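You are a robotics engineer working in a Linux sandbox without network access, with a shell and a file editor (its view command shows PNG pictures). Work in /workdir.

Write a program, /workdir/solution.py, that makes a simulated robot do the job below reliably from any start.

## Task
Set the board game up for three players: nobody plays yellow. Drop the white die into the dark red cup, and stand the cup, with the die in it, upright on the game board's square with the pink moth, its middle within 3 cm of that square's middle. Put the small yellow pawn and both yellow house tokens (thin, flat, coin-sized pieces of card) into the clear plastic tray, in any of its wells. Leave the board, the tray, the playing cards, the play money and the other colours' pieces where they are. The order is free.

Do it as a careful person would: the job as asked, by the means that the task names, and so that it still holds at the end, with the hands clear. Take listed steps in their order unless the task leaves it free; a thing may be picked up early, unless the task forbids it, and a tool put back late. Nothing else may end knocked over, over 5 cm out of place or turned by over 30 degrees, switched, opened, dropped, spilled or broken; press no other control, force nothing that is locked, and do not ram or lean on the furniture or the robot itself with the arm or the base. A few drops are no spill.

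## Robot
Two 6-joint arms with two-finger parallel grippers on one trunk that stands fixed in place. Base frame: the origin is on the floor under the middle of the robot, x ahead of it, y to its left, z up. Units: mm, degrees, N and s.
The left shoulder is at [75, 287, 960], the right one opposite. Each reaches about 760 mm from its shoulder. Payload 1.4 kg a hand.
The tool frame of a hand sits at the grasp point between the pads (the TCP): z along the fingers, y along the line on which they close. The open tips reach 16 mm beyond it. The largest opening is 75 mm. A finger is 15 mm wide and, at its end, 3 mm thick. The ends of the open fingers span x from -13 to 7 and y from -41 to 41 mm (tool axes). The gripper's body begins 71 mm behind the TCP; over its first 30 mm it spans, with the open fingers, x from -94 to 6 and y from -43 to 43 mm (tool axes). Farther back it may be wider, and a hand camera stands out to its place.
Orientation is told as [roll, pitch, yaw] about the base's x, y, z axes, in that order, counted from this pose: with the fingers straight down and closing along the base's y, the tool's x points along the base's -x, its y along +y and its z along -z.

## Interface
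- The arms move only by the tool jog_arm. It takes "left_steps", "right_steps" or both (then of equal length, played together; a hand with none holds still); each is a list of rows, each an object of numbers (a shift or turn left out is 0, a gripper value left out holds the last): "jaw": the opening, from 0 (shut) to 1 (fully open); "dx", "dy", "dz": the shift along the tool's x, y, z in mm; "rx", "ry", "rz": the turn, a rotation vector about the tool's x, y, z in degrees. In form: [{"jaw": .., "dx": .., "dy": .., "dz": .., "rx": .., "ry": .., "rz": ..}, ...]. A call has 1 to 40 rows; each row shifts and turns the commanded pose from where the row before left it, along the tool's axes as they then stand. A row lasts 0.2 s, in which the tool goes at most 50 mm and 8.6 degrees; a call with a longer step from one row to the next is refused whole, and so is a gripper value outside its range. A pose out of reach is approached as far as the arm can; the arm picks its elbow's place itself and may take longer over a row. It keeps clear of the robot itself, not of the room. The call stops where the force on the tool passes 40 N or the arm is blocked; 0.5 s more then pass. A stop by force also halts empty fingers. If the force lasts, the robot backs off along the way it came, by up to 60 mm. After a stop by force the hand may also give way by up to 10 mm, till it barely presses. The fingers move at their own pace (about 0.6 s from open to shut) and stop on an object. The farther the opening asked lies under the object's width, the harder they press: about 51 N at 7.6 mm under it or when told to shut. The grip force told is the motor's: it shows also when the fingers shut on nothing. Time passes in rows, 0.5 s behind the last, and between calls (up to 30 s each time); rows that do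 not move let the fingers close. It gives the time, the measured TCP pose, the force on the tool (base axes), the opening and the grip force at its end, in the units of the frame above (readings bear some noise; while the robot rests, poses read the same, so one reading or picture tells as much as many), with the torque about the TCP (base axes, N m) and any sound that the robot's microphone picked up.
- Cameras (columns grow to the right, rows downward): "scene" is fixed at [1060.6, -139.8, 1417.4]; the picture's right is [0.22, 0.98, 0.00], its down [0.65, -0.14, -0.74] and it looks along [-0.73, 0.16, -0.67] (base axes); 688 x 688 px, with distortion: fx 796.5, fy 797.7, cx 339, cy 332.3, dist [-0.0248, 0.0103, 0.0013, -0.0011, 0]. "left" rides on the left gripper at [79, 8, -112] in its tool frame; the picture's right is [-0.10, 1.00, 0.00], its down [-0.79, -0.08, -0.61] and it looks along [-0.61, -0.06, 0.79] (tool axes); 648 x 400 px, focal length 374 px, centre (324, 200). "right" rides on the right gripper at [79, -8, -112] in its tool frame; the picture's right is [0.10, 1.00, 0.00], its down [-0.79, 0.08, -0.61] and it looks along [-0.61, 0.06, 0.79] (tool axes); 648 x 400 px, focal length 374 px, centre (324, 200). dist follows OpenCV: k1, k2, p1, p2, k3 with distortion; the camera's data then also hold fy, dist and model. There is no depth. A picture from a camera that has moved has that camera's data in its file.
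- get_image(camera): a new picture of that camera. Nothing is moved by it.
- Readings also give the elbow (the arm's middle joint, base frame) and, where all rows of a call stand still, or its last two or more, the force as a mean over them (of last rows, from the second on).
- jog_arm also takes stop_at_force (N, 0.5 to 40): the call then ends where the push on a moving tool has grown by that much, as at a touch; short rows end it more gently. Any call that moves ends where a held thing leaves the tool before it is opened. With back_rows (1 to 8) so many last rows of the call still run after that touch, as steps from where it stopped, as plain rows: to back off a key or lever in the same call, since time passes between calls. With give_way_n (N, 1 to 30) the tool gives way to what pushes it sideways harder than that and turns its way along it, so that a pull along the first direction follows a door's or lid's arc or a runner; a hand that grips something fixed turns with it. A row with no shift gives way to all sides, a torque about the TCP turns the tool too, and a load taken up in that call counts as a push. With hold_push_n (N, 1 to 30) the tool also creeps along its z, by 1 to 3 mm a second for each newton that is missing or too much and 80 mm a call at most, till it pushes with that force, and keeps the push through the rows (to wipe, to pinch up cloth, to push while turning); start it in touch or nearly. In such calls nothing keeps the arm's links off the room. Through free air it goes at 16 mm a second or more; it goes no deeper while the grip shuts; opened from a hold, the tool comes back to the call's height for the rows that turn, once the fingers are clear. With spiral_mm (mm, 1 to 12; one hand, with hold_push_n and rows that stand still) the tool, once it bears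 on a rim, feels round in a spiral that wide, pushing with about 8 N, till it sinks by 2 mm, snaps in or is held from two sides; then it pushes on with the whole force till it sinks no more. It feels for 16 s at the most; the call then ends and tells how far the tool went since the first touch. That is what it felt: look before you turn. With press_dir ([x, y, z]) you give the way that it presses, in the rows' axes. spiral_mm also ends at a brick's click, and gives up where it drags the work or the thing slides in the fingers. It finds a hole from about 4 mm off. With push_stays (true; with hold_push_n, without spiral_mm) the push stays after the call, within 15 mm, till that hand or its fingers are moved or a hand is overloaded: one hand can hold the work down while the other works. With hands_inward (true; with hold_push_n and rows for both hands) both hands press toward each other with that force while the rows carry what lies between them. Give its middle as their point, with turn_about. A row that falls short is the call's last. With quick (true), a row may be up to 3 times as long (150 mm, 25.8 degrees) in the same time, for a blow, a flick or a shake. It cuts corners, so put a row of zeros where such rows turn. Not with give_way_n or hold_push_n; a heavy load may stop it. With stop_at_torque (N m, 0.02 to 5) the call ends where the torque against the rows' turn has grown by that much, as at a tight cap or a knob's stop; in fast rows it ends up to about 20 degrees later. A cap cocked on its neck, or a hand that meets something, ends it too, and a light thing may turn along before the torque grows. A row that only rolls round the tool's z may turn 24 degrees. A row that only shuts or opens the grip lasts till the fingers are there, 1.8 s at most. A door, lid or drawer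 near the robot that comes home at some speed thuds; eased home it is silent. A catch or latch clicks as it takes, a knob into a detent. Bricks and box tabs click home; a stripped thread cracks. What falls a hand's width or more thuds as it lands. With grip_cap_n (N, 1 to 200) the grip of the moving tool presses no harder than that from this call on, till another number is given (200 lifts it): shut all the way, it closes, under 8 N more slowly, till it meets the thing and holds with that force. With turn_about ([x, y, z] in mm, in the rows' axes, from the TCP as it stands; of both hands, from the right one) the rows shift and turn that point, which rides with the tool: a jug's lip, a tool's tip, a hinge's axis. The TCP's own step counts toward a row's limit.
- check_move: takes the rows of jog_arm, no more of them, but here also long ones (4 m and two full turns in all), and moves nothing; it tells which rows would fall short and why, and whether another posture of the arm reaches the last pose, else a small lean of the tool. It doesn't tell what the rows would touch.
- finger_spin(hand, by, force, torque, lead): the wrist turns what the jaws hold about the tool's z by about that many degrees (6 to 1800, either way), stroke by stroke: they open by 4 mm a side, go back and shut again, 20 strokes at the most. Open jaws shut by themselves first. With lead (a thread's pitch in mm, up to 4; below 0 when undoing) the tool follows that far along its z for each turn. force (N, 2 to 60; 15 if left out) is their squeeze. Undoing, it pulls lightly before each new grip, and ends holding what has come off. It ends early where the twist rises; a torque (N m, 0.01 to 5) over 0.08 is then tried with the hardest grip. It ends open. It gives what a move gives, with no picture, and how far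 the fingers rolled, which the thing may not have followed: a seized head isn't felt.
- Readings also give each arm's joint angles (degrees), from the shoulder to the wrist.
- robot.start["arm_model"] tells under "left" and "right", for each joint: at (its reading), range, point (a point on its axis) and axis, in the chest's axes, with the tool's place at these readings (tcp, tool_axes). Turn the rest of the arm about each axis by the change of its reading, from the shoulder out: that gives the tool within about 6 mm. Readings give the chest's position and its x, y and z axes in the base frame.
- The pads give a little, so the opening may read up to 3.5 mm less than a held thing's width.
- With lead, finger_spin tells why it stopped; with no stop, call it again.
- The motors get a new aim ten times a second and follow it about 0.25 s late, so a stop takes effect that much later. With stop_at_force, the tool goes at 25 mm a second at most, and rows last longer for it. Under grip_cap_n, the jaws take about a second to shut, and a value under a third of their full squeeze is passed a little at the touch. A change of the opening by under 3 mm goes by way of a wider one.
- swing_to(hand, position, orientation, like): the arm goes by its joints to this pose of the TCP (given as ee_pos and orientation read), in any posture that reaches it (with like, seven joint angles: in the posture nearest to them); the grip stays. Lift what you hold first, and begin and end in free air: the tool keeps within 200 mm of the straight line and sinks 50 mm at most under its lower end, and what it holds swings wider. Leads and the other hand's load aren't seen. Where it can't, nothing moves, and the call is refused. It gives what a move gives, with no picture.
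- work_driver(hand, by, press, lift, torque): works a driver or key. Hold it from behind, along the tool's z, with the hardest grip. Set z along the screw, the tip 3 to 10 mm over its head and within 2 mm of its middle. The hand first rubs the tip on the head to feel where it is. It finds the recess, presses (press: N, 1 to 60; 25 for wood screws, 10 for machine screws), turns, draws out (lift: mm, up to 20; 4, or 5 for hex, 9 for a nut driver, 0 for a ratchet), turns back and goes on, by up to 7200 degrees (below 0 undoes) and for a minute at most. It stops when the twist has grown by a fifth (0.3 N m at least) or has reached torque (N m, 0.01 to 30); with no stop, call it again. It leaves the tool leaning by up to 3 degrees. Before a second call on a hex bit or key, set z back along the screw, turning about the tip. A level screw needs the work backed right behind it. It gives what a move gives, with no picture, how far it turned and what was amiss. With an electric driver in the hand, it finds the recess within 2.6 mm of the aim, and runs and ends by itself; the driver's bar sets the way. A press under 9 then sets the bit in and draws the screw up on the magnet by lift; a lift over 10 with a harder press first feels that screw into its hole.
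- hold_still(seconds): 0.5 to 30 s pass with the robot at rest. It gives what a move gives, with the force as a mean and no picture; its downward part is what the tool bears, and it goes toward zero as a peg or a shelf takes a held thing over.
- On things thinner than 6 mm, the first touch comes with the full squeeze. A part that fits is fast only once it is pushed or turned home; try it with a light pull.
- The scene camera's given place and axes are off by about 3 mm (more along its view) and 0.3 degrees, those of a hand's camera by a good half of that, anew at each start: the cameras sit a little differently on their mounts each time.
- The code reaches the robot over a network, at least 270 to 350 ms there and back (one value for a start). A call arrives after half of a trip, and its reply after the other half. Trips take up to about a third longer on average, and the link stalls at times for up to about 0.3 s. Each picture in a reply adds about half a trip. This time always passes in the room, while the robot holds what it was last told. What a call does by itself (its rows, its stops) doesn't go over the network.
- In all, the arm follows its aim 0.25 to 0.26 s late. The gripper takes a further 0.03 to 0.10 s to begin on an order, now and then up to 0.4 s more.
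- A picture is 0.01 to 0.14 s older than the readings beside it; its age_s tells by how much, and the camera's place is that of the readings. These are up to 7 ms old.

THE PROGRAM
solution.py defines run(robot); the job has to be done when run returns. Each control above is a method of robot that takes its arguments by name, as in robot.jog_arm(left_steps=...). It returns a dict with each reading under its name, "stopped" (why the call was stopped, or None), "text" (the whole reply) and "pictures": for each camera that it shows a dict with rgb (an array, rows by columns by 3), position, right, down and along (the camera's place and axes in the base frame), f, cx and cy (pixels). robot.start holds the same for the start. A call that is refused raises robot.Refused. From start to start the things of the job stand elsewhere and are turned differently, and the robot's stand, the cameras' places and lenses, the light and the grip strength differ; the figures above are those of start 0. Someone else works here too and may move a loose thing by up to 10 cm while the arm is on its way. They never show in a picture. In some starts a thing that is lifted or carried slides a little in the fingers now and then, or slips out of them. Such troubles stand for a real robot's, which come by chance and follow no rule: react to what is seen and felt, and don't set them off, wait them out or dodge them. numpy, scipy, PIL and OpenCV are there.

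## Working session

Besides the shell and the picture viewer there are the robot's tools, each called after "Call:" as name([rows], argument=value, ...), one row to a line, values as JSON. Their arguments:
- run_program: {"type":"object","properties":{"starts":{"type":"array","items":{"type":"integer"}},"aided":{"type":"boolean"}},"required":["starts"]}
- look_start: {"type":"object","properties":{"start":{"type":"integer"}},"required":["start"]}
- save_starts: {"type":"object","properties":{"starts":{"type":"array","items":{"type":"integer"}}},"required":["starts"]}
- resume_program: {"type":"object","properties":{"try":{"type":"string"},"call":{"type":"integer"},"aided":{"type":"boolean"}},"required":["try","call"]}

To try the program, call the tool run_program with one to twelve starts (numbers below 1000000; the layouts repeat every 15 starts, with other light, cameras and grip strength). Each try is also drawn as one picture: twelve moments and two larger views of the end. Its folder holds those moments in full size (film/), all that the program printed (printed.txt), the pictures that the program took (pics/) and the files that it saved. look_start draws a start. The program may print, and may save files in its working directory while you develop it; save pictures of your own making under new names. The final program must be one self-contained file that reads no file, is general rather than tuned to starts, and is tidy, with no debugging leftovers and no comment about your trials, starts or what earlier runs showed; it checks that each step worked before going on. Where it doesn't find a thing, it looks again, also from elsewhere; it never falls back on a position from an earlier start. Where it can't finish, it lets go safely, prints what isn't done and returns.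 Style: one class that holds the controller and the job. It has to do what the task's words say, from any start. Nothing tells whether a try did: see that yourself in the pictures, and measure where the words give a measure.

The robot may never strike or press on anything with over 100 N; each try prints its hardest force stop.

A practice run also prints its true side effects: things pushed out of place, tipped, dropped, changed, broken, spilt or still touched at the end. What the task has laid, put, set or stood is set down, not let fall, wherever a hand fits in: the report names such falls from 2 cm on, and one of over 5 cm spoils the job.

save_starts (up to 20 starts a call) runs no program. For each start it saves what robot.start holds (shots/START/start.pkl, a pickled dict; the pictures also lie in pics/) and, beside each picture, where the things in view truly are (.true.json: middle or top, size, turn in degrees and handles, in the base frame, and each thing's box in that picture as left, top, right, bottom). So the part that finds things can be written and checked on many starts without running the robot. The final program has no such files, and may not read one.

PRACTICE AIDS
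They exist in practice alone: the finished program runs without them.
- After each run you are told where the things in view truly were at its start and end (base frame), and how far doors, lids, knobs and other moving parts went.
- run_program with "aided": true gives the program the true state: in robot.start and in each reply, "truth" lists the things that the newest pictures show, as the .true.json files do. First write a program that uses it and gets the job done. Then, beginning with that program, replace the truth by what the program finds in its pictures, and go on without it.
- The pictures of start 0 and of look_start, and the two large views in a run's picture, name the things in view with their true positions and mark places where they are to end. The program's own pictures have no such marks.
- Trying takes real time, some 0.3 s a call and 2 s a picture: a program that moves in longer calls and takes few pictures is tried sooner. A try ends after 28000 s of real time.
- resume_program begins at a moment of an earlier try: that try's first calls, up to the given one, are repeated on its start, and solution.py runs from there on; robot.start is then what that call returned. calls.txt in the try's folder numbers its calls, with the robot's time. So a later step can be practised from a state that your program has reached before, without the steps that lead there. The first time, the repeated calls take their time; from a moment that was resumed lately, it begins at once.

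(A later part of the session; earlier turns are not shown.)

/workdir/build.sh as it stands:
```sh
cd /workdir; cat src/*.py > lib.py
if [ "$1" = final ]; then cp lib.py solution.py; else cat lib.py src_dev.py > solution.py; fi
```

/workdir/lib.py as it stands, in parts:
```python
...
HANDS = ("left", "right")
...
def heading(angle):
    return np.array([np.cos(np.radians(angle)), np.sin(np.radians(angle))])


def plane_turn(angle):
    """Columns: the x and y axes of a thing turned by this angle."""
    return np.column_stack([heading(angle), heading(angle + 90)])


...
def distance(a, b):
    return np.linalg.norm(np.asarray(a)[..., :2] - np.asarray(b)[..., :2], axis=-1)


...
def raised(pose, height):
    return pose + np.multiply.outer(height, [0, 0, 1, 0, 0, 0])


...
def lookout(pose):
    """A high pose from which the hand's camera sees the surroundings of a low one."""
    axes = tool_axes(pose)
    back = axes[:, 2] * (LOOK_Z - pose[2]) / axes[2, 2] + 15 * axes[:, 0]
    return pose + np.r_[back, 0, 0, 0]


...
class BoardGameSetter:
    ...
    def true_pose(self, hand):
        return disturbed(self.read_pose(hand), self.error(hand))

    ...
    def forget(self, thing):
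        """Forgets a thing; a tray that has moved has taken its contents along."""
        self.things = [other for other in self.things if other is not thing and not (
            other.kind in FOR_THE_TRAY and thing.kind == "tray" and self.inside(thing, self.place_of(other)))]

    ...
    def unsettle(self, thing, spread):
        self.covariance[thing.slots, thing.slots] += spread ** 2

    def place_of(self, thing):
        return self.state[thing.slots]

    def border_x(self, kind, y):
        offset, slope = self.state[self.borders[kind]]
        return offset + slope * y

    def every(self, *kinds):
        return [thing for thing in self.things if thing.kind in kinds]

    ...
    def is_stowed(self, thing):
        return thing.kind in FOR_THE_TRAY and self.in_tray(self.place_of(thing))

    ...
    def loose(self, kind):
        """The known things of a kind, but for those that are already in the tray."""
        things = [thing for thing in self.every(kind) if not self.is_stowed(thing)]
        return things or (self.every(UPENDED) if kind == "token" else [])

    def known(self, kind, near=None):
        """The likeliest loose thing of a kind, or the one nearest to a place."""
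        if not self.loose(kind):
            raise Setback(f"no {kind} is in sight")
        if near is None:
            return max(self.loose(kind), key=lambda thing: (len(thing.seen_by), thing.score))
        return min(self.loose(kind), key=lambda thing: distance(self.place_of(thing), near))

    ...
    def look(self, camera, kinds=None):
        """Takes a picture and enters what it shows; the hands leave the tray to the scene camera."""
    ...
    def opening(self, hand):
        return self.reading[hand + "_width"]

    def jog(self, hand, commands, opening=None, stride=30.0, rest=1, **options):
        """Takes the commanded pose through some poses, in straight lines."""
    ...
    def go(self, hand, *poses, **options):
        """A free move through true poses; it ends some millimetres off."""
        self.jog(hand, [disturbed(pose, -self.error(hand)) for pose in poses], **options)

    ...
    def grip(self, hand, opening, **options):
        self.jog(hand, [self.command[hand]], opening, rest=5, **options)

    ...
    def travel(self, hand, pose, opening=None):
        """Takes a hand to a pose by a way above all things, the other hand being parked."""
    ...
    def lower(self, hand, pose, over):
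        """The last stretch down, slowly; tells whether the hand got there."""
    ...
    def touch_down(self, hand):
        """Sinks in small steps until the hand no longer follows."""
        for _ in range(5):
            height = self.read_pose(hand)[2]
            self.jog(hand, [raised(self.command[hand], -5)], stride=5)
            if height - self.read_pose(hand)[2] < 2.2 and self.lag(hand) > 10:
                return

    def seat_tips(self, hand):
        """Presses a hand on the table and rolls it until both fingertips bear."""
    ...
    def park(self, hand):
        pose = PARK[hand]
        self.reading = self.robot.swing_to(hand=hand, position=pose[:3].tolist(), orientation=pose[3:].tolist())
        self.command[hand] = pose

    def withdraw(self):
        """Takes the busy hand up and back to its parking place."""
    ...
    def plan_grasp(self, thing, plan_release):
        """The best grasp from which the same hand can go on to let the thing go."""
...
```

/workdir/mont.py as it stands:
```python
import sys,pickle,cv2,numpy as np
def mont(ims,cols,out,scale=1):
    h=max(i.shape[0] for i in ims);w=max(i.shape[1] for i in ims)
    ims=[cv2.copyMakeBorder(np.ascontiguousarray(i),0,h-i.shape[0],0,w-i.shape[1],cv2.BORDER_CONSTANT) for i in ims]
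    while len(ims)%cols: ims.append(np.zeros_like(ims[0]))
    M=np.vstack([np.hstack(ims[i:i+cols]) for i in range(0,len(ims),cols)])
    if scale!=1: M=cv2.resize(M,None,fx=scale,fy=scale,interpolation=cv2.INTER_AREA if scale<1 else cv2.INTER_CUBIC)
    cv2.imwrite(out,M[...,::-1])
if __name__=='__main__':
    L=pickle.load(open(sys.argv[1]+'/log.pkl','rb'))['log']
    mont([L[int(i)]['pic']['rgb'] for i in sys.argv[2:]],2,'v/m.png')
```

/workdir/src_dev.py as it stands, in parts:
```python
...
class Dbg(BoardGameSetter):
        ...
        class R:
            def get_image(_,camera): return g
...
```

Call:
run_program(starts=[100,101,102,103,104,105])

```text
start 100: the program ran to its end; ended at 350 s after 146 calls; force stops 0; side effects: none; picture: runs/019_start100/film.png
truly, at the start (base frame, mm): die middle [431.0, 24.0, 746.0], turned 47.0 degrees; dice cup middle [432.0, -68.0, 778.0], turned 123.0 degrees; pink moth square top [545.0, -168.0, 741.0], turned -90.0 degrees; yellow pawn middle [425.0, 103.0, 745.0], turned -90.0 degrees; clear game tray middle [601.0, 94.0, 753.0], turned 4.0 degrees; yellow house token middle [410.0, 147.0, 740.0], turned 94.0 degrees; yellow house token middle [457.0, 400.0, 740.0], turned -156.0 degrees; yellow-backed purple crab card middle [444.0, -199.0, 740.0]; yellow-backed golden moth card middle [451.0, -197.0, 744.0]; yellow-backed night moth card middle [450.0, -197.0, 743.0]; yellow-backed sand crab card middle [448.0, -199.0, 742.0]; yellow-backed silver whale card middle [453.0, -196.0, 746.0]; yellow-backed turtle card middle [446.0, -201.0, 741.0]; yellow-backed white egret card middle [454.0, -197.0, 745.0]; yellow-backed red crane card middle [453.0, -198.0, 745.0]; yellow-backed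 speckled hen card middle [452.0, -200.0, 744.0]
truly, at the end (base frame, mm): die middle [532.0, -161.0, 751.0], turned -43.0 degrees; dice cup middle [545.0, -168.0, 778.0], turned 123.0 degrees; pink moth square top [545.0, -168.0, 741.0], turned -90.0 degrees; yellow pawn middle [553.0, 1.0, 749.0], turned -1.0 degrees; clear game tray middle [601.0, 94.0, 753.0], turned 4.0 degrees; yellow house token middle [554.0, 140.0, 744.0], turned 104.0 degrees; yellow house token middle [589.0, 168.0, 744.0], turned -163.0 degrees; blue-backed golden carp card middle [455.0, -302.0, 746.0]; blue-backed pink moth card middle [450.0, -297.0, 740.0]; blue-backed squid card middle [451.0, -307.0, 741.0]; blue-backed golden pheasant card middle [457.0, -303.0, 745.0]; blue-backed blue whale card middle [453.0, -293.0, 741.0]; blue-backed yellow fish card middle [454.0, -309.0, 742.0]; blue-backed green carp card middle [458.0, -298.0, 745.0]; blue-backed red beetle card middle [456.0, -307.0, 743.0]; blue-backed brown snail card middle [458.0, -306.0, 744.0]
Setback: a move ended early: stopped in row 6 (left hand): the held thing left the tool; the commanded pose is now the measured one.
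The game is set up for three players.

start 101: the program ran to its end; ended at 300 s after 128 calls; force stops 0; side effects: none; picture: runs/019_start101/film.png
truly, at the start (base frame, mm): die middle [351.0, -24.0, 746.0], turned 91.0 degrees; dice cup middle [390.0, -87.0, 778.0], turned 31.0 degrees; pink moth square top [495.0, -169.0, 741.0], turned -90.0 degrees; yellow pawn middle [375.0, 103.0, 745.0], turned -90.0 degrees; clear game tray middle [570.0, 121.0, 753.0], turned -100.0 degrees; yellow house token middle [393.0, 48.0, 740.0], turned 86.0 degrees; yellow house token middle [368.0, 443.0, 740.0], turned -129.0 degrees; blue play note middle [391.0, -515.0, 741.0]; game bank's top blue play note middle [393.0, -517.0, 743.0]; blue play note middle [397.0, -533.0, 742.0]; blue-backed yellow fish card middle [403.0, -309.0, 742.0]; blue-backed golden carp card middle [404.0, -302.0, 746.0]; blue-backed squid card middle [400.0, -307.0, 741.0]; blue-backed red beetle card middle [405.0, -307.0, 743.0]; blue-backed brown snail card middle [407.0, -306.0, 744.0]; blue-backed golden pheasant card middle [407.0, -303.0, 745.0]
truly, at the end (base frame, mm): die middle [489.0, -170.0, 751.0], turned 101.0 degrees; dice cup middle [497.0, -166.0, 778.0], turned 32.0 degrees; pink moth square top [495.0, -169.0, 741.0], turned -90.0 degrees; yellow pawn middle [463.0, 98.0, 749.0], turned 21.0 degrees; clear game tray middle [570.0, 121.0, 753.0], turned -100.0 degrees; yellow house token middle [511.0, 185.0, 744.0], turned 135.0 degrees; yellow house token middle [493.0, 185.0, 745.0], turned -136.0 degrees; blue-backed golden carp card middle [404.0, -302.0, 746.0]; blue-backed golden pheasant card middle [407.0, -303.0, 745.0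]; blue-backed pink moth card middle [399.0, -297.0, 740.0]; blue-backed squid card middle [400.0, -307.0, 741.0]; blue-backed green carp card middle [407.0, -298.0, 745.0]; blue-backed blue whale card middle [402.0, -293.0, 741.0]; blue-backed yellow fish card middle [403.0, -309.0, 742.0]; blue-backed red beetle card middle [405.0, -307.0, 743.0]; blue-backed brown snail card middle [407.0, -306.0, 744.0]
The game is set up for three players.

start 102: the program ran to its end; ended at 959 s after 387 calls; force stops 0; side effects: none; picture: runs/019_start102/film.png
truly, at the start (base frame, mm): die middle [447.0, -50.0, 746.0], turned -154.0 degrees; dice cup middle [433.0, -162.0, 778.0], turned 83.0 degrees; pink moth square top [545.0, -219.0, 741.0], turned -90.0 degrees; yellow pawn middle [425.0, 53.0, 745.0], turned -90.0 degrees; clear game tray middle [570.0, 60.0, 753.0], turned 0.0 degrees; yellow house token middle [388.0, 150.0, 740.0], turned 129.0 degrees; yellow house token middle [390.0, 294.0, 740.0], turned -71.0 degrees; yellow-backed golden moth card middle [450.0, -247.0, 744.0]; yellow-backed silver whale card middle [453.0, -247.0, 746.0]; yellow-backed night moth card middle [449.0, -247.0, 743.0]; yellow-backed white egret card middle [453.0, -247.0, 745.0]; yellow-backed sand crab card middle [447.0, -249.0, 742.0]; yellow-backed purple crab card middle [443.0, -249.0, 740.0]; yellow-backed red crane card middle [452.0, -248.0, 745.0]; yellow-backed turtle card middle [445.0, -251.0, 741.0]; yellow-backed speckled hen card middle [451.0, -250.0, 744.0]
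truly, at the end (base frame, mm): dice cup middle [545.0, -214.0, 778.0], turned 81.0 degrees; pink moth square top [545.0, -219.0, 741.0], turned -90.0 degrees; yellow pawn middle [529.0, 89.0, 749.0], turned -13.0 degrees; clear game tray middle [570.0, 60.0, 753.0], turned 0.0 degrees; yellow house token middle [438.0, -310.0, 752.0], turned -74.0 degrees; yellow house token middle [523.0, 141.0, 744.0], turned -76.0 degrees; yellow-backed purple crab card middle [443.0, -249.0, 740.0]; yellow-backed turtle card middle [445.0, -251.0, 741.0]; yellow-backed sand crab card middle [447.0, -249.0, 742.0]; yellow-backed golden moth card middle [450.0, -247.0, 744.0]; yellow-backed night moth card middle [449.0, -247.0, 743.0]; blue-backed golden carp card middle [454.0, -352.0, 746.0]; yellow-backed speckled hen card middle [451.0, -250.0, 744.0]; yellow-backed silver whale card middle [453.0, -247.0, 746.0]; yellow-backed red crane card middle [452.0, -248.0, 745.0]; blue-backed pink moth card middle [449.0, -347.0, 740.0]
truly, parts that move: game box lid turns from 0 (shut) to 150 (open) degrees: -0 at the start, -0 to -0 on the way, -0 at the end
Setback: the token is not in the fingers.
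Setback: no upended token is in sight.
Setback: no token is in sight.
Setback: no token is in sight.
Setback: no token is in sight.
Setback: no token is in sight.
Setback: no token is in sight.
Setback: no token is in sight.
Not done: a yellow token is not in the tray.

start 103: the program ran to its end; ended at 354 s after 151 calls; force stops 0; side effects: none; picture: runs/019_start103/film.png
truly, at the start (base frame, mm): die middle [347.0, 15.0, 746.0], turned -157.0 degrees; dice cup middle [399.0, -98.0, 778.0], turned -50.0 degrees; pink moth square top [495.0, -169.0, 741.0], turned -90.0 degrees; yellow pawn middle [375.0, 103.0, 745.0], turned -90.0 degrees; clear game tray middle [566.0, 117.0, 753.0], turned 107.0 degrees; yellow house token middle [403.0, 298.0, 740.0], turned -179.0 degrees; yellow house token middle [450.0, 314.0, 740.0], turned -151.0 degrees; yellow-backed silver whale card middle [403.0, -197.0, 746.0]; yellow-backed golden moth card middle [400.0, -197.0, 744.0]; yellow-backed white egret card middle [403.0, -197.0, 745.0]; yellow-backed night moth card middle [399.0, -197.0, 743.0]; yellow-backed red crane card middle [402.0, -198.0, 745.0]; yellow-backed sand crab card middle [397.0, -199.0, 742.0]; yellow-backed purple crab card middle [393.0, -199.0, 740.0]; yellow-backed turtle card middle [395.0, -201.0, 741.0]; yellow-backed speckled hen card middle [401.0, -200.0, 744.0]
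truly, at the end (base frame, mm): dice cup middle [493.0, -169.0, 778.0], turned -51.0 degrees; yellow pawn middle [521.0, 136.0, 749.0], turned -132.0 degrees; clear game tray middle [566.0, 117.0, 753.0], turned 107.0 degrees; yellow house token middle [497.0, 97.0, 744.0], turned -165.0 degrees; yellow house token middle [471.0, 134.0, 744.0], turned -150.0 degrees; blue-backed golden carp card middle [404.0, -302.0, 746.0]; blue-backed golden pheasant card middle [407.0, -303.0, 745.0]; blue-backed pink moth card middle [399.0, -297.0, 740.0]; blue-backed squid card middle [400.0, -307.0, 741.0]; blue-backed green carp card middle [407.0, -298.0, 745.0]; blue-backed blue whale card middle [402.0, -293.0, 741.0]; blue-backed yellow fish card middle [403.0, -309.0, 742.0]; blue-backed red beetle card middle [405.0, -307.0, 743.0]; blue-backed brown snail card middle [407.0, -306.0, 744.0]; blue-backed green snail card middle [405.0, -292.0, 742.0]; blue-backed grey heron card middle [407.0, -294.0, 744.0]
Setback: a move ended early: stopped in row 7 (left hand): the held thing left the tool; the commanded pose is now the measured one.
The game is set up for three players.

start 104: the program ran to its end; ended at 345 s after 148 calls; force stops 0; side effects: yellow house token was let fall 4 cm into its place; picture: runs/019_start104/film.png
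truly, at the start (base frame, mm): die middle [348.0, -27.0, 746.0], turned 31.0 degrees; dice cup middle [375.0, -123.0, 778.0], turned 169.0 degrees; pink moth square top [495.0, -218.0, 741.0], turned -90.0 degrees; yellow pawn middle [375.0, 53.0, 745.0], turned -90.0 degrees; clear game tray middle [542.0, 84.0, 753.0], turned -178.0 degrees; yellow house token middle [402.0, 242.0, 740.0], turned -14.0 degrees; yellow house token middle [404.0, 315.0, 740.0], turned -81.0 degrees; yellow-backed silver whale card middle [403.0, -246.0, 746.0]; yellow-backed golden moth card middle [401.0, -247.0, 744.0]; yellow-backed white egret card middle [404.0, -247.0, 745.0]; yellow-backed night moth card middle [400.0, -247.0, 743.0]; yellow-backed red crane card middle [403.0, -248.0, 745.0]; yellow-backed sand crab card middle [398.0, -249.0, 742.0]; yellow-backed purple crab card middle [394.0, -249.0, 740.0]; yellow-backed turtle card middle [396.0, -251.0, 741.0]; yellow-backed speckled hen card middle [402.0, -250.0, 744.0]
truly, at the end (base frame, mm): dice cup middle [498.0, -217.0, 778.0], turned 168.0 degrees; pink moth square top [495.0, -218.0, 741.0], turned -90.0 degrees; yellow pawn middle [505.0, 23.0, 749.0], turned -11.0 degrees; clear game tray middle [542.0, 84.0, 753.0], turned -178.0 degrees; yellow house token middle [518.0, 60.0, 744.0], turned -14.0 degrees; yellow house token middle [481.0, 184.0, 744.0], turned -75.0 degrees; yellow-backed turtle card middle [396.0, -251.0, 741.0]; yellow-backed purple crab card middle [394.0, -249.0, 740.0]; yellow-backed sand crab card middle [398.0, -249.0, 742.0]; blue-backed golden carp card middle [405.0, -352.0, 746.0]; yellow-backed golden moth card middle [401.0, -247.0, 744.0]; yellow-backed silver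 whale card middle [403.0, -246.0, 746.0]; yellow-backed red crane card middle [403.0, -248.0, 745.0]; yellow-backed night moth card middle [400.0, -247.0, 743.0]; yellow-backed speckled hen card middle [402.0, -250.0, 744.0]; blue-backed pink moth card middle [400.0, -347.0, 740.0]
Setback: a move ended early: stopped in row 11 (left hand): the held thing left the tool; the commanded pose is now the measured one.
Setback: a move ended early: stopped in row 4 (left hand): the held thing left the tool; the commanded pose is now the measured one.
The game is set up for three players.

start 105: the program ran to its end; ended at 297 s after 123 calls; force stops 0; side effects: none; picture: runs/019_start105/film.png
truly, at the start (base frame, mm): die middle [458.0, -23.0, 746.0], turned -150.0 degrees; dice cup middle [424.0, -136.0, 778.0], turned 129.0 degrees; pink moth square top [545.0, -219.0, 741.0], turned -90.0 degrees; yellow pawn middle [425.0, 53.0, 745.0], turned -90.0 degrees; clear game tray middle [594.0, 152.0, 753.0], turned 90.0 degrees; yellow house token middle [427.0, 121.0, 740.0], turned -105.0 degrees; yellow house token middle [408.0, 164.0, 740.0], turned 20.0 degrees; yellow-backed golden moth card middle [450.0, -247.0, 744.0]; yellow-backed purple crab card middle [443.0, -249.0, 740.0]; yellow-backed night moth card middle [449.0, -247.0, 743.0]; yellow-backed silver whale card middle [453.0, -247.0, 746.0]; yellow-backed sand crab card middle [447.0, -249.0, 742.0]; yellow-backed white egret card middle [453.0, -247.0, 745.0]; yellow-backed red crane card middle [452.0, -248.0, 745.0]; yellow-backed turtle card middle [445.0, -251.0, 741.0]; yellow-backed speckled hen card middle [451.0, -250.0, 744.0]
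truly, at the end (base frame, mm): dice cup middle [542.0, -221.0, 778.0], turned 130.0 degrees; pink moth square top [545.0, -218.0, 741.0], turned -90.0 degrees; yellow pawn middle [546.0, 113.0, 749.0], turned -52.0 degrees; clear game tray middle [594.0, 152.0, 753.0], turned 90.0 degrees; yellow house token middle [505.0, 134.0, 744.0], turned -106.0 degrees; yellow house token middle [521.0, 173.0, 744.0], turned 14.0 degrees; yellow-backed purple crab card middle [443.0, -249.0, 740.0]; yellow-backed turtle card middle [445.0, -251.0, 741.0]; yellow-backed sand crab card middle [447.0, -249.0, 742.0]; yellow-backed golden moth card middle [450.0, -247.0, 744.0]; yellow-backed night moth card middle [449.0, -247.0, 743.0]; yellow-backed speckled hen card middle [451.0, -250.0, 744.0]; yellow-backed silver whale card middle [453.0, -247.0, 746.0]; yellow-backed red crane card middle [452.0, -248.0, 745.0]; yellow-backed white egret card middle [453.0, -247.0, 745.0]; blue-backed golden carp card middle [454.0, -352.0, 746.0]
The game is set up for three players.
```

```bash
cd /workdir && sed -n 55,150p runs/019_start102/calls.txt | cut -c1-170; ls runs/019_start102/pics | head -70 | tr '\n' ' '
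```

```text
55 141.7 s get_image
56 147.0 s jog_arm
57 148.7 s jog_arm
58 150.0 s jog_arm
59 151.3 s jog_arm
60 153.2 s jog_arm
61 154.7 s jog_arm
62 158.8 s jog_arm
63 161.7 s jog_arm
64 163.4 s jog_arm
65 166.7 s jog_arm
66 167.2 s get_image
67 171.7 s jog_arm
68 173.6 s jog_arm
69 175.8 s jog_arm
70 178.4 s jog_arm
71 178.8 s get_image
72 182.8 s jog_arm
73 185.3 s jog_arm
74 186.4 s swing_to
75 186.8 s get_image
76 197.4 s jog_arm
77 197.8 s get_image
78 201.3 s jog_arm
79 203.7 s jog_arm
80 204.1 s get_image
81 208.3 s jog_arm
82 210.2 s jog_arm
83 211.5 s jog_arm
84 212.9 s jog_arm
85 214.8 s jog_arm
86 216.3 s jog_arm
87 223.2 s jog_arm
88 225.9 s jog_arm
89 227.4 s jog_arm
90 228.9 s jog_arm
91 230.6 s jog_arm
92 232.4 s jog_arm
93 234.7 s jog_arm
94 237.0 s jog_arm
95 238.9 s jog_arm
96 241.0 s jog_arm
97 242.2 s swing_to
98 242.6 s get_image
99 250.1 s jog_arm
100 250.5 s get_image
101 255.0 s jog_arm
102 255.5 s get_image
103 260.1 s jog_arm
104 261.2 s swing_to
105 261.7 s get_image
106 273.8 s jog_arm
107 274.1 s get_image
108 278.6 s jog_arm
109 280.9 s jog_arm
110 281.3 s get_image
111 286.3 s jog_arm
112 288.1 s jog_arm
113 289.4 s jog_arm
114 290.8 s jog_arm
115 294.4 s jog_arm
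116 296.6 s jog_arm
117 298.1 s jog_arm
118 300.4 s jog_arm
119 300.8 s get_image
120 304.9 s jog_arm
121 307.0 s jog_arm
122 308.5 s jog_arm
123 310.8 s jog_arm
124 313.4 s jog_arm
125 313.9 s get_image
126 318.3 s jog_arm
127 321.0 s jog_arm
128 322.1 s swing_to
129 322.6 s get_image
130 333.9 s jog_arm
131 334.3 s get_image
132 339.4 s jog_arm
133 339.8 s get_image
134 344.5 s jog_arm
135 345.6 s swing_to
136 348.1 s jog_arm
137 348.5 s get_image
138 352.9 s jog_arm
139 354.1 s swing_to
140 356.5 s jog_arm
141 356.9 s get_image
142 360.7 s jog_arm
143 361.8 s swing_to
144 364.1 s jog_arm
145 364.5 s get_image
146 368.7 s jog_arm
147 369.8 s swing_to
148 372.8 s jog_arm
149 373.1 s get_image
150 380.3 s jog_arm
000_left.json 000_left.png 000_right.json 000_right.png 000_scene.json 000_scene.png 003_scene.json 003_scene.png 006_right.json 006_right.png 010_right.json 010_right.png 021_right.json 021_right.png 033_right.json 033_right.png 036_scene.json 036_scene.png 039_right.json 039_right.png 043_right.json 043_right.png 053_scene.json 053_scene.png 065_scene.json 065_scene.png 068_left.json 068_left.png 071_left.json 071_left.png 085_scene.json 085_scene.png 091_left.json 091_left.png 095_scene.json 095_scene.png 098_left.json 098_left.png 101_left.json 101_left.png 122_scene.json 122_scene.png 124_right.json 124_right.png 126_right.json 126_right.png 130_scene.json 130_scene.png 132_left.json 132_left.png 136_left.json 136_left.png 146_scene.json 146_scene.png 152_left.json 152_left.png 157_scene.json 157_scene.png 159_left.json 159_left.png 161_left.json 161_left.png 166_right.json 166_right.png 170_left.json 170_left.png 175_right.json 175_right.png 179_left.json 179_left.png 
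```

View /workdir/runs/019_start102/film.png

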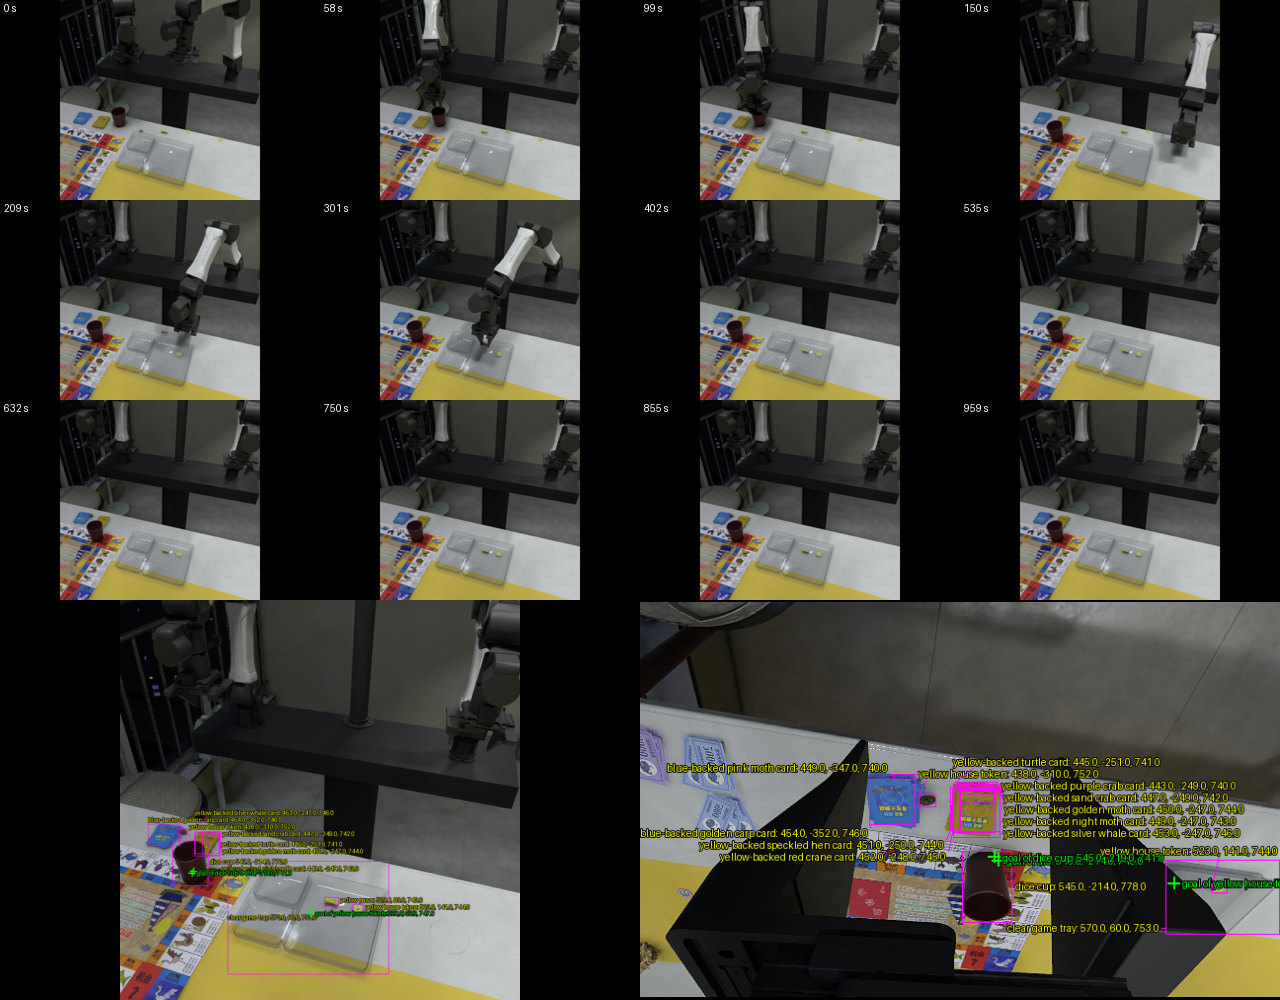

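```bash
cd /workdir && cat > pv.py <<'E'
import sys,glob,cv2,numpy as np
from mont import mont
ims=[]
for a in sys.argv[2:]:
    f=glob.glob(f'runs/{sys.argv[1]}/pics/{int(a):03d}_*.png')[0]
    im=cv2.imread(f)[...,::-1].copy()
    if im.shape[0]>400: im=im[250:650,20:668].copy()
    im=(255*(im/255.)**.75).astype(np.uint8)
    cv2.putText(im,a,(5,25),0,.8,(255,255,0),2); ims.append(im)
mont(ims,3 if len(ims)>4 else 2,'v/m.png',0.8 if len(ims)>4 else 1)
E
python pv.py 019_start102 101 122 124 126; head -c 600 runs/019_start102/pics/101_left.json; ls runs/019_start102
```

```text
{"position": [308.6, 152.8, 903.0], "right": [0.152, 0.9877, 0.0376], "down": [0.7614, -0.1413, 0.6326], "along": [0.6302, -0.0675, -0.7735], "f": 373.9, "cx": 324.0, "cy": 200.0, "age_s": 0.05}calls.txt
film
film.png
pics
printed.txt
solution.py
```

View /workdir/v/m.png

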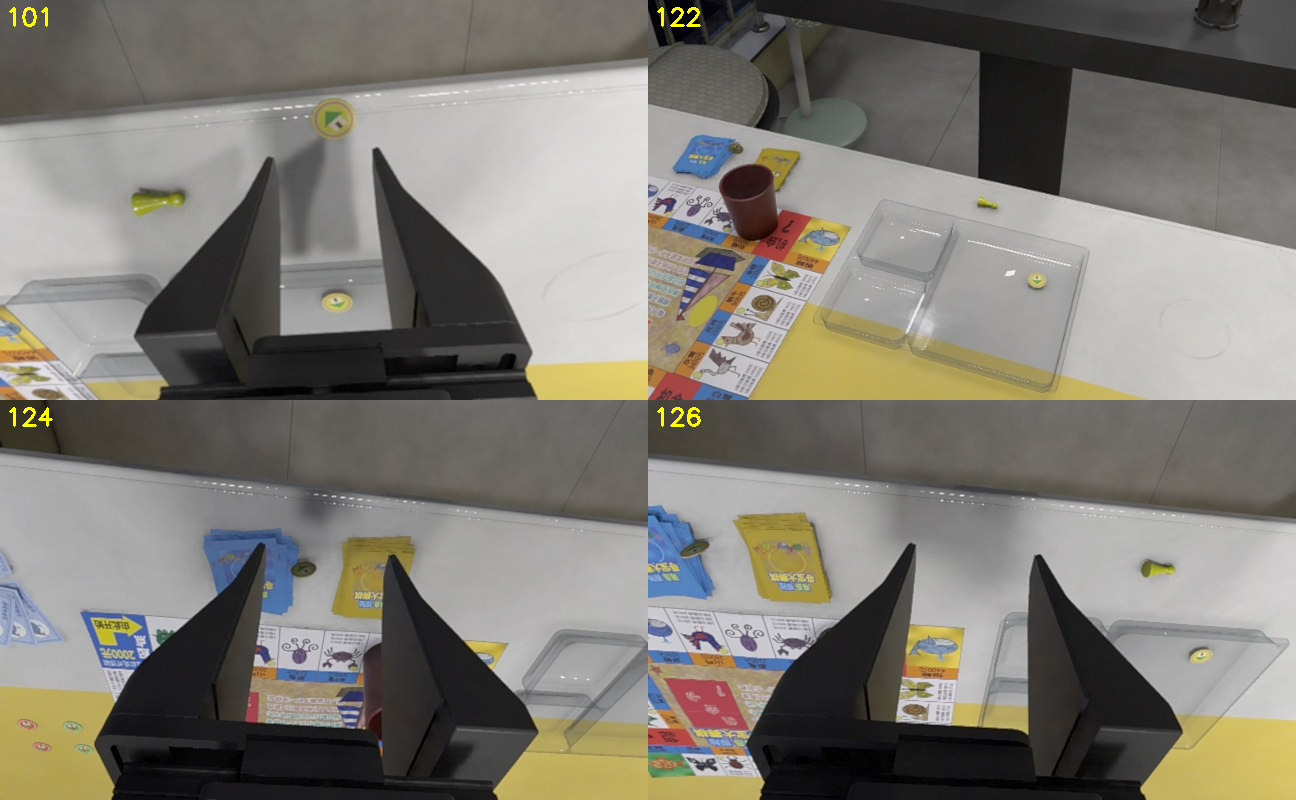

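```bash
cd /workdir && cat > solution.py <<'E'
def run(robot):
    r=robot.start
    print({k:r[k] for k in ('clock','left_ee_pos','left_orientation','left_wrist_force','left_wrist_torque','left_width','left_grasp_force','stopped')})
    g=robot.get_image(camera='left'); robot.get_image(camera='scene')
    T=g.get('truth'); T=T['things'] if isinstance(T,dict) else T or []
    print([(t['centre'],t['tilt']) for t in T if 'yellow house' in t['name']])
E
```

```text
(no output)
```

Call:
resume_program(try="019_start102", call=86, aided=true)

```text
start 102: the program ran to its end; ended at 212 s after 2 calls; force stops 0; side effects: none; picture: runs/020_start102/film.png
truly, at the start (base frame, mm): die middle [447.0, -50.0, 746.0], turned -154.0 degrees; dice cup middle [433.0, -162.0, 778.0], turned 83.0 degrees; pink moth square top [545.0, -219.0, 741.0], turned -90.0 degrees; yellow pawn middle [425.0, 53.0, 745.0], turned -90.0 degrees; clear game tray middle [570.0, 60.0, 753.0], turned 0.0 degrees; yellow house token middle [388.0, 150.0, 740.0], turned 129.0 degrees; yellow house token middle [390.0, 294.0, 740.0], turned -71.0 degrees; yellow-backed golden moth card middle [450.0, -247.0, 744.0]; yellow-backed silver whale card middle [453.0, -247.0, 746.0]; yellow-backed night moth card middle [449.0, -247.0, 743.0]; yellow-backed white egret card middle [453.0, -247.0, 745.0]; yellow-backed sand crab card middle [447.0, -249.0, 742.0]; yellow-backed purple crab card middle [443.0, -249.0, 740.0]; yellow-backed red crane card middle [452.0, -248.0, 745.0]; yellow-backed turtle card middle [445.0, -251.0, 741.0]; yellow-backed speckled hen card middle [451.0, -250.0, 744.0]
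truly, at the end (base frame, mm): dice cup middle [542.0, -214.0, 778.0], turned 82.0 degrees; pink moth square top [546.0, -218.0, 741.0], turned -90.0 degrees; yellow pawn middle [425.0, 53.0, 745.0], turned -90.0 degrees; clear game tray middle [570.0, 60.0, 753.0], turned 0.0 degrees; yellow house token middle [388.0, 150.0, 740.0], turned 129.0 degrees; yellow house token middle [521.0, 141.0, 744.0], turned -75.0 degrees; yellow-backed purple crab card middle [443.0, -249.0, 740.0]; yellow-backed turtle card middle [445.0, -251.0, 741.0]; yellow-backed sand crab card middle [447.0, -249.0, 742.0]; yellow-backed golden moth card middle [450.0, -247.0, 744.0]; yellow-backed night moth card middle [449.0, -247.0, 743.0]; yellow-backed speckled hen card middle [451.0, -250.0, 744.0]; yellow-backed silver whale card middle [453.0, -247.0, 746.0]; yellow-backed red crane card middle [452.0, -248.0, 745.0]; blue-backed golden carp card middle [454.0, -352.0, 746.0]; blue-backed pink moth card middle [449.0, -347.0, 740.0]
{'clock': 210.6, 'left_ee_pos': [390.6, 148.1, 753.8], 'left_orientation': [2.5, 0.6, -3.3], 'left_wrist_force': [-2.1, 1.3, 15.5], 'left_wrist_torque': [-0.1, -0.16, 0.0], 'left_width': 38.2, 'left_grasp_force': 0.0, 'stopped': None}
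[([388.0, 150.0, 740.0], 0), ([521.0, 141.0, 744.0], 0)]
```

Call:
resume_program(try="019_start102", call=87, aided=true)

```text
start 102: the program ran to its end; ended at 216 s after 2 calls; force stops 0; side effects: yellow token is still touched; picture: runs/021_start102/film.png
truly, at the start (base frame, mm): die middle [447.0, -50.0, 746.0], turned -154.0 degrees; dice cup middle [433.0, -162.0, 778.0], turned 83.0 degrees; pink moth square top [545.0, -219.0, 741.0], turned -90.0 degrees; yellow pawn middle [425.0, 53.0, 745.0], turned -90.0 degrees; clear game tray middle [570.0, 60.0, 753.0], turned 0.0 degrees; yellow house token middle [388.0, 150.0, 740.0], turned 129.0 degrees; yellow house token middle [390.0, 294.0, 740.0], turned -71.0 degrees; yellow-backed golden moth card middle [450.0, -247.0, 744.0]; yellow-backed silver whale card middle [453.0, -247.0, 746.0]; yellow-backed night moth card middle [449.0, -247.0, 743.0]; yellow-backed white egret card middle [453.0, -247.0, 745.0]; yellow-backed sand crab card middle [447.0, -249.0, 742.0]; yellow-backed purple crab card middle [443.0, -249.0, 740.0]; yellow-backed red crane card middle [452.0, -248.0, 745.0]; yellow-backed turtle card middle [445.0, -251.0, 741.0]; yellow-backed speckled hen card middle [451.0, -250.0, 744.0]
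truly, at the end (base frame, mm): dice cup middle [542.0, -214.0, 778.0], turned 82.0 degrees; pink moth square top [546.0, -218.0, 741.0], turned -90.0 degrees; yellow pawn middle [425.0, 53.0, 745.0], turned -90.0 degrees; clear game tray middle [570.0, 60.0, 753.0], turned 0.0 degrees; yellow house token middle [382.0, 152.0, 741.0], turned 135.0 degrees; yellow house token middle [521.0, 141.0, 744.0], turned -75.0 degrees; yellow-backed purple crab card middle [443.0, -249.0, 740.0]; yellow-backed turtle card middle [445.0, -251.0, 741.0]; yellow-backed sand crab card middle [447.0, -249.0, 742.0]; yellow-backed golden moth card middle [450.0, -247.0, 744.0]; yellow-backed night moth card middle [449.0, -247.0, 743.0]; yellow-backed speckled hen card middle [451.0, -250.0, 744.0]; yellow-backed silver whale card middle [453.0, -247.0, 746.0]; yellow-backed red crane card middle [452.0, -248.0, 745.0]; blue-backed golden carp card middle [454.0, -352.0, 746.0]; blue-backed pink moth card middle [449.0, -347.0, 740.0]
{'clock': 214.5, 'left_ee_pos': [386.2, 149.4, 753.9], 'left_orientation': [2.4, 1.7, -3.5], 'left_wrist_force': [0.8, 0.0, 15.8], 'left_wrist_torque': [-0.03, -0.14, 0.0], 'left_width': 19.3, 'left_grasp_force': 16.3, 'stopped': None}
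[([382.0, 152.0, 741.0], 1), ([521.0, 141.0, 744.0], 0)]
```

```bash
cd /workdir && cat exp3.py; cat runs/015*/printed.txt | head -40 | cut -c1-200; ls runs | tr '\n' ' '
```

```text
import io,contextlib,itertools
class X(Dbg):
    def look(s,camera,kinds=None): BoardGameSetter.look(s,camera,kinds)
    def shoot(s,camera):
        with contextlib.redirect_stdout(io.StringIO()): return Dbg.shoot(s,camera)
    def lower(s,*a): return BoardGameSetter.lower(s,*a)
    def grip(s,*a,**k): return BoardGameSetter.grip(s,*a,**k)
    def touch_down(s,*a): return BoardGameSetter.touch_down(s,*a)
    def ft(s,h):
        A=tool_axes(s.read_pose(h)); return np.round(A.T@s.reading[h+'_wrist_force'],0), np.round(A.T@s.reading[h+'_wrist_torque'],2)
def run(robot):
    np.set_printoptions(precision=2)
    s=X(robot); h='left'
    for k in HANDS: s.park(k)
    s.look('scene')
    try:
        t=max(s.loose('token'),key=lambda t:s.place_of(t)[0]); xy=s.place_of(t)
        yaw=75 if xy[1]<300 else -75
        pose=touching_pose((0,0,16),xy,(0,0,yaw)); s.travel(h,lookout(pose),38); s.look(h); s.travel(h,raised(pose,30),38); s.look(h); xy=s.place_of(t)
        for roll in (4,-4,0):
            pose=touching_pose((0,0,16),xy,(roll,0,yaw)); s.go(h,raised(pose,25),opening=70)
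            s.lower(h,pose,13); s.touch_down(h); a=s.true_pose(h)
            s.reading=robot.jog_arm(left_steps=[{}]*15,hold_push_n=20,give_way_n=3)
            print('give',roll,(s.true_pose(h)-a).round(1),'roll',s.true_pose(h)[3].round(1),*s.ft(h),s.reading['stopped'])
            if roll==4: print(s.reading['text'][:500])
            s.reading=robot.jog_arm(left_steps=[{'dz':-20},{}]); s.command[h]=s.read_pose(h)
            s.park(h) if 0 else None
        s.withdraw(); s.travel(h,raised(pose,30),70)
        for rolls in ([4,3,2,1,0,-1,-2,-3,-4],[-4,-3,-2,-1,0,1,2,3,4]):
            pose=touching_pose((0,0,16),xy,(rolls[0],0,yaw)); s.go(h,raised(pose,25),opening=70)
            s.lower(h,pose,13); print('free',*s.ft(h)); s.touch_down(h); s.jog(h,[raised(s.command[h],-45)],stride=8)
            for i,r in enumerate(rolls):
                if i: s.jog(h,[s.command[h]+[0,0,0,r-rolls[i-1],0,0]],rest=2)
                p=s.true_pose(h); print(r,f'roll {p[3]:.1f} z {p[2]:.1f}',*s.ft(h))
    except Setback as e: print(e)

yaw 75 pitch 0 press 25 force 25
moved [-0. -3.]
 roll 0 r0.6 F[  2.   7. -14.] T0.00 -> r-0.1 d[-2.6 -4.2] w 19.1 19.1 moved [-3. 14.]
 roll 1.5 r1.5 F[ -0.   5. -12.] T0.19 -> r0.4 d[-2.5 -4.9] w 19.3 19.3 moved [0. 1.]
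 roll -1.5 r-0.8 F[  1.   3. -14.] T-0.36 -> r-1.4 d[-1.8 -3.3] w 19.4 19.4 moved [ 3. -6.]
 roll 3 r4.0 F[ -1.   6. -14.] T0.22 -> r2.6 d[-0.7 -9. ] w 0.0 0.0 a move ended early: left hand out of reach, approached as far as the arm can

yaw 75 pitch 0 press 0 force 12
moved [-1. -2.]
 roll 0 r0.6 F[ 1.  7. -7.] T0.10 -> r-0.6 d[ 0.1 -6.8] w 19.5 19.5 moved [-1.  6.]
 roll 1.5 r1.8 F[ 1.  6. -6.] T0.10 -> r0.2 d[ 0.9 -7.2] w 19.6 19.6 moved [-2.  1.]
 roll -1.5 r-1.6 F[ 1.  3. -8.] T-0.12 -> r-2.3 d[-0.6 -3.7] w 19.5 19.5 moved [ 2. -1.]
 roll 3 r2.4 F[-0. -0. -3.] T-0.00 -> r1.9 d[-0.  -1.9] w 0.0 0.0 a move ended early: left hand out of reach, approached as far as the arm can

yaw 0 pitch -12 press 25 force 25
moved [-0. -3.]
 roll 0 r0.3 F[  1.   1. -16.] T-0.04 -> r0.2 d[ 5.  -1.1] w 19.7 19.7 moved [ 1. -0.]
 roll 1.5 r1.7 F[ -0.   2. -17.] T0.29 -> r0.5 d[10.4 -4.8] w 19.2 19.2 moved [-6.  3.]
 roll -1.5 r-1.5 F[  2.  -1. -18.] T-0.35 -> r-0.4 d[12.8  3.8] w 19.3 19.0 moved [ 3. -3.]
 roll 3 r3.1 F[  2.   2. -15.] T0.23 -> r0.6 d[  1.1 -10.1] w 0.4 0.3 moved [ 0. -1.]
 roll -3 r-2.9 F[  1.  -1. -16.] T-0.20 -> r-1.6 d[2.7 7.1] w 0.0 0.0 
yaw 0 pitch -12 press 0 force 12
moved [ 0. -0.]
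 roll 0 r-0.1 F[ 0.  0. -9.] T-0.15 -> r-0.2 d[ 7.8 -0.1] w 19.6 19.6 moved [0. 1.]
 roll 1.5 r1.4 F[ 3.  2. -8.] T0.12 -> r0.5 d[11.1 -5. ] w 19.6 19.6 moved [-2. -0.]
 roll -1.5 r-1.7 F[ 2.  0. -9.] T-0.08 -> r-0.2 d[3.3 7.4] w 0.2 0.2 moved [-14.   7.]
 roll 3 r2.9 F[ 2.  1. -8.] T0.11 -> r2.2 d[ 3. -3.] w 0.2 0.2 moved [-1.  1.]
 roll -3 r-3.1 F[  3.  -1. -10.] T-0.15 -> r-2.0 d[6.8 3.7] w 0.2 0.2 
yaw -75 pitch 0 press 25 force 25
moved [-1. -5.]
 roll 0 r-0.9 F[ -0.  -6. -14.] T-0.25 -> r0.3 d[-1.5  6.4] w 19.2 19.2 moved [-1. -6.]
 roll 1.5 r-0.0 F[  1.  -4. -14.] T0.26 -> r1.0 d[-2.6  5.6] w 19.4 19.4 moved [-0. -2.]
 roll -1.5 r-2.2 F[ -0.  -5. -11.] T-0.27 -> r-0.4 d[-1.5  8.5] w 19.2 19.2 moved [1. 2.]
 roll 3 r2.3 F[  1.  -4. -13.] T0.19 -> r1.4 d[-0.5 -5.1] w 0.0 0.0 moved [-1.  1.]
 roll -3 r-3.9 F[  1.  -8. -13.] T-0.27 -> r-2.1 d[-0.1  9.9] w 0.0 0.0 
yaw -75 pitch 0 press 0 force 12
moved [-1. -2.]
 roll 0 r-0.0 F[-0.  2. -5.] T-0.03 -> r1.0 d[-0.5  4. ] w 19.7 19.7 moved [ 2. -2.]
 roll 1.5 r1.9 F[ 0. -3. -5.] T0.09 -> r2.6 d[-1.3  3.4] w 19.6 19.6 moved [2. 3.]
002_start0 003_start0 003_start5 003_start7 004_start5 005_start12 005_start4 005_start8 006_start1 006_start5 007_start0 008_start0 008_start8 009_start0 009_start2 009_start3 010_start0 010_start2 011_start16 011_start19 011_start20 011_start21 011_start22 011_start23 012_start19 012_start23 013_start19 013_start23 014_start19 014_start23 015_start19 015_start23 016_start24 016_start25 016_start26 016_start27 016_start28 016_start29 019_start100 019_start101 019_start102 019_start103 019_start104 019_start105 020_start102 021_start102 
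```

```bash
cd /workdir && cat > exp4.py <<'E'

import json,io,contextlib
class X(BoardGameSetter):
    def tok(s,near,cam=None):
        r=s.robot.get_image(camera=cam) if cam else s.reading
        T=r.get('truth'); T=T['things'] if isinstance(T,dict) else T or []
        T=[t for t in T if t['name']=='yellow house token']
        if not T: return None
        t=min(T,key=lambda t:distance(t['centre'],near)); return list(t['centre'])+[t['tilt']]
VARIANTS=[(0,20),(15,20),(15,10),(0,7)]
def run(robot):
    s=X(robot); h='left'; out=open('exp.txt','w')
    rng=np.random.default_rng(int(abs(np.sum(robot.start['left_ee_pos']))*100))
    for k in HANDS: s.park(k)
    s.look('scene',['cup','moth','tray','token','pawn'])
    for n in range(16):
        try:
            if not s.every('token') or n and not s.loose('token'):
                s.withdraw(); s.look('scene',['token'])
            toks=[t for t in s.every('token') if not s.is_stowed(t)]
            if not toks: break
            t=max(toks,key=lambda t:s.place_of(t)[1])
            hand,pose=s.plan_grasp(t,lambda *a:None)
            if n==0 or s.busy!=hand or distance(pose,s.true_pose(hand))>60:
                s.travel(hand,lookout(pose),38); s.look(hand,['token']); t=s.known('token',s.place_of(t)); hand,pose=s.plan_grasp(t,lambda *a:None)
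            h=hand
            s.go(h,raised(pose,29),opening=38,stride=15); s.look(h,['token']); t=s.known('token',s.place_of(t)); _,pose=s.plan_grasp(t,lambda *a:None)
            if t.kind!='token' or t.last_look!=s.looks: out.write('"unseen"\n'); s.forget(t); continue
            close,cap=VARIANTS[n%4]; kind=rng.integers(3); sg=rng.choice([-1,1])
            roll=sg*rng.uniform(1.5,3.5)*(kind==1); dx=sg*rng.uniform(5,11)*(kind==2)
            pose=pose+np.r_[dx*heading(pose[5]),0,0,0,0]
            xy=s.place_of(t).copy(); R=dict(n=n,close=close,cap=cap,roll=round(roll,1),dx=round(dx,1),yaw=pose[5],pitch=pose[4],edge=round(xy[0]-s.border_x('edge',xy[1])))
            R['t0']=s.tok(xy,h)
            s.lower(h,pose,13); s.touch_down(h); at=s.true_pose(h); s.seat_tips(h)
            if roll: s.jog(h,[s.command[h]+[0,0,0,roll,0,0]],rest=2)
            a=s.true_pose(h); c=s.reading['clock']; R['off']=((a[:2]-xy)@plane_turn(a[5])).round(1).tolist()
            s.grip(h,close,grip_cap_n=cap); R['dt']=round(s.reading['clock']-c,1); R['slide']=((s.true_pose(h)-a)[:2]@plane_turn(a[5])).round(1).tolist()
            R['w1']=s.opening(h); R['f1']=s.reading[h+'_grasp_force']; R['t1']=s.tok(xy)
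            try:
                s.go(h,at,raised(at,20),stride=8); R['w2']=s.opening(h); R['t2']=s.tok(xy)
                if 16<R['w2']<23:
                    s.go(h,raised(at,20)+[-30,30,0,0,-25,0],stride=20); R['w3']=s.opening(h); R['t3']=s.tok(xy)
                    at[0]=np.clip(at[0],s.border_x('edge',xy[1])+16,None)
                    s.go(h,raised(at,20),stride=20); R['w4']=s.opening(h)
            except Setback as e: R['err']=str(e)[-90:]
            s.lower(h,raised(at,3),8); s.grip(h,38); s.go(h,raised(at,34),stride=8)
            R['t5']=s.tok(xy,h); s.unsettle(t,25)
            if R['t5'] is None or distance(R['t5'],xy)>40: R['t6']=s.tok(xy,'scene')
            out.write(json.dumps(R,default=float)+'\n'); out.flush()
        except Setback as e:
            out.write(json.dumps(str(e))+'\n'); s.withdraw()
E
sh build.sh; cat lib.py exp4.py > solution.py
```

```text
(no output)
```

Call:
run_program(starts=[102,104], aided=true)

```text
start 102: the program ran to its end; ended at 538 s after 294 calls; force stops 1, the hardest at 40 N; side effects: yellow token on the floor; yellow token was dropped, not set down; yellow house token was let fall 97 cm into its place; picture: runs/022_start102/film.png
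truly, at the start (base frame, mm): die middle [447.0, -50.0, 746.0], turned -154.0 degrees; dice cup middle [433.0, -162.0, 778.0], turned 83.0 degrees; pink moth square top [545.0, -219.0, 741.0], turned -90.0 degrees; yellow pawn middle [425.0, 53.0, 745.0], turned -90.0 degrees; clear game tray middle [570.0, 60.0, 753.0], turned 0.0 degrees; yellow house token middle [388.0, 150.0, 740.0], turned 129.0 degrees; yellow house token middle [390.0, 294.0, 740.0], turned -71.0 degrees; yellow-backed golden moth card middle [450.0, -247.0, 744.0]; yellow-backed silver whale card middle [453.0, -247.0, 746.0]; yellow-backed night moth card middle [449.0, -247.0, 743.0]; yellow-backed white egret card middle [453.0, -247.0, 745.0]; yellow-backed sand crab card middle [447.0, -249.0, 742.0]; yellow-backed purple crab card middle [443.0, -249.0, 740.0]; yellow-backed red crane card middle [452.0, -248.0, 745.0]; yellow-backed turtle card middle [445.0, -251.0, 741.0]; yellow-backed speckled hen card middle [451.0, -250.0, 744.0]
truly, at the end (base frame, mm): die middle [447.0, -50.0, 746.0], turned -154.0 degrees; dice cup middle [433.0, -162.0, 778.0], turned 83.0 degrees; pink moth square top [545.0, -219.0, 741.0], turned -90.0 degrees; yellow pawn middle [425.0, 53.0, 745.0], turned -90.0 degrees; clear game tray middle [570.0, 60.0, 753.0], turned 0.0 degrees; yellow house token middle [414.0, 132.0, 740.0], turned 135.0 degrees; yellow house token middle [248.0, 293.0, 0.0], turned -71.0 degrees; yellow-backed purple crab card middle [443.0, -249.0, 740.0]; yellow-backed turtle card middle [445.0, -251.0, 741.0]; yellow-backed sand crab card middle [447.0, -249.0, 742.0]; yellow-backed golden moth card middle [450.0, -247.0, 744.0]; yellow-backed night moth card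 middle [449.0, -247.0, 743.0]; blue-backed golden carp card middle [454.0, -352.0, 746.0]; yellow-backed speckled hen card middle [451.0, -250.0, 744.0]; yellow-backed silver whale card middle [453.0, -247.0, 746.0]; yellow-backed red crane card middle [452.0, -248.0, 745.0]

start 104: the program ran to its end; ended at 516 s after 292 calls; force stops 2, the hardest at 40 N; side effects: none; picture: runs/022_start104/film.png
truly, at the start (base frame, mm): die middle [348.0, -27.0, 746.0], turned 31.0 degrees; dice cup middle [375.0, -123.0, 778.0], turned 169.0 degrees; pink moth square top [495.0, -218.0, 741.0], turned -90.0 degrees; yellow pawn middle [375.0, 53.0, 745.0], turned -90.0 degrees; clear game tray middle [542.0, 84.0, 753.0], turned -178.0 degrees; yellow house token middle [402.0, 242.0, 740.0], turned -14.0 degrees; yellow house token middle [404.0, 315.0, 740.0], turned -81.0 degrees; yellow-backed silver whale card middle [403.0, -246.0, 746.0]; yellow-backed golden moth card middle [401.0, -247.0, 744.0]; yellow-backed white egret card middle [404.0, -247.0, 745.0]; yellow-backed night moth card middle [400.0, -247.0, 743.0]; yellow-backed red crane card middle [403.0, -248.0, 745.0]; yellow-backed sand crab card middle [398.0, -249.0, 742.0]; yellow-backed purple crab card middle [394.0, -249.0, 740.0]; yellow-backed turtle card middle [396.0, -251.0, 741.0]; yellow-backed speckled hen card middle [402.0, -250.0, 744.0]
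truly, at the end (base frame, mm): die middle [348.0, -27.0, 746.0], turned 31.0 degrees; dice cup middle [375.0, -123.0, 778.0], turned 169.0 degrees; pink moth square top [495.0, -218.0, 741.0], turned -90.0 degrees; yellow pawn middle [375.0, 53.0, 745.0], turned -90.0 degrees; clear game tray middle [542.0, 84.0, 753.0], turned -178.0 degrees; yellow house token middle [402.0, 242.0, 740.0], turned -14.0 degrees; yellow house token middle [404.0, 319.0, 740.0], turned 16.0 degrees; yellow-backed turtle card middle [396.0, -251.0, 741.0]; yellow-backed purple crab card middle [394.0, -249.0, 740.0]; yellow-backed sand crab card middle [398.0, -249.0, 742.0]; blue-backed golden carp card middle [405.0, -352.0, 746.0]; yellow-backed golden moth card middle [401.0, -247.0, 744.0]; yellow-backed silver whale card middle [403.0, -246.0, 746.0]; yellow-backed red crane card middle [403.0, -248.0, 745.0]; yellow-backed night moth card middle [400.0, -247.0, 743.0]; yellow-backed speckled hen card middle [402.0, -250.0, 744.0]
```

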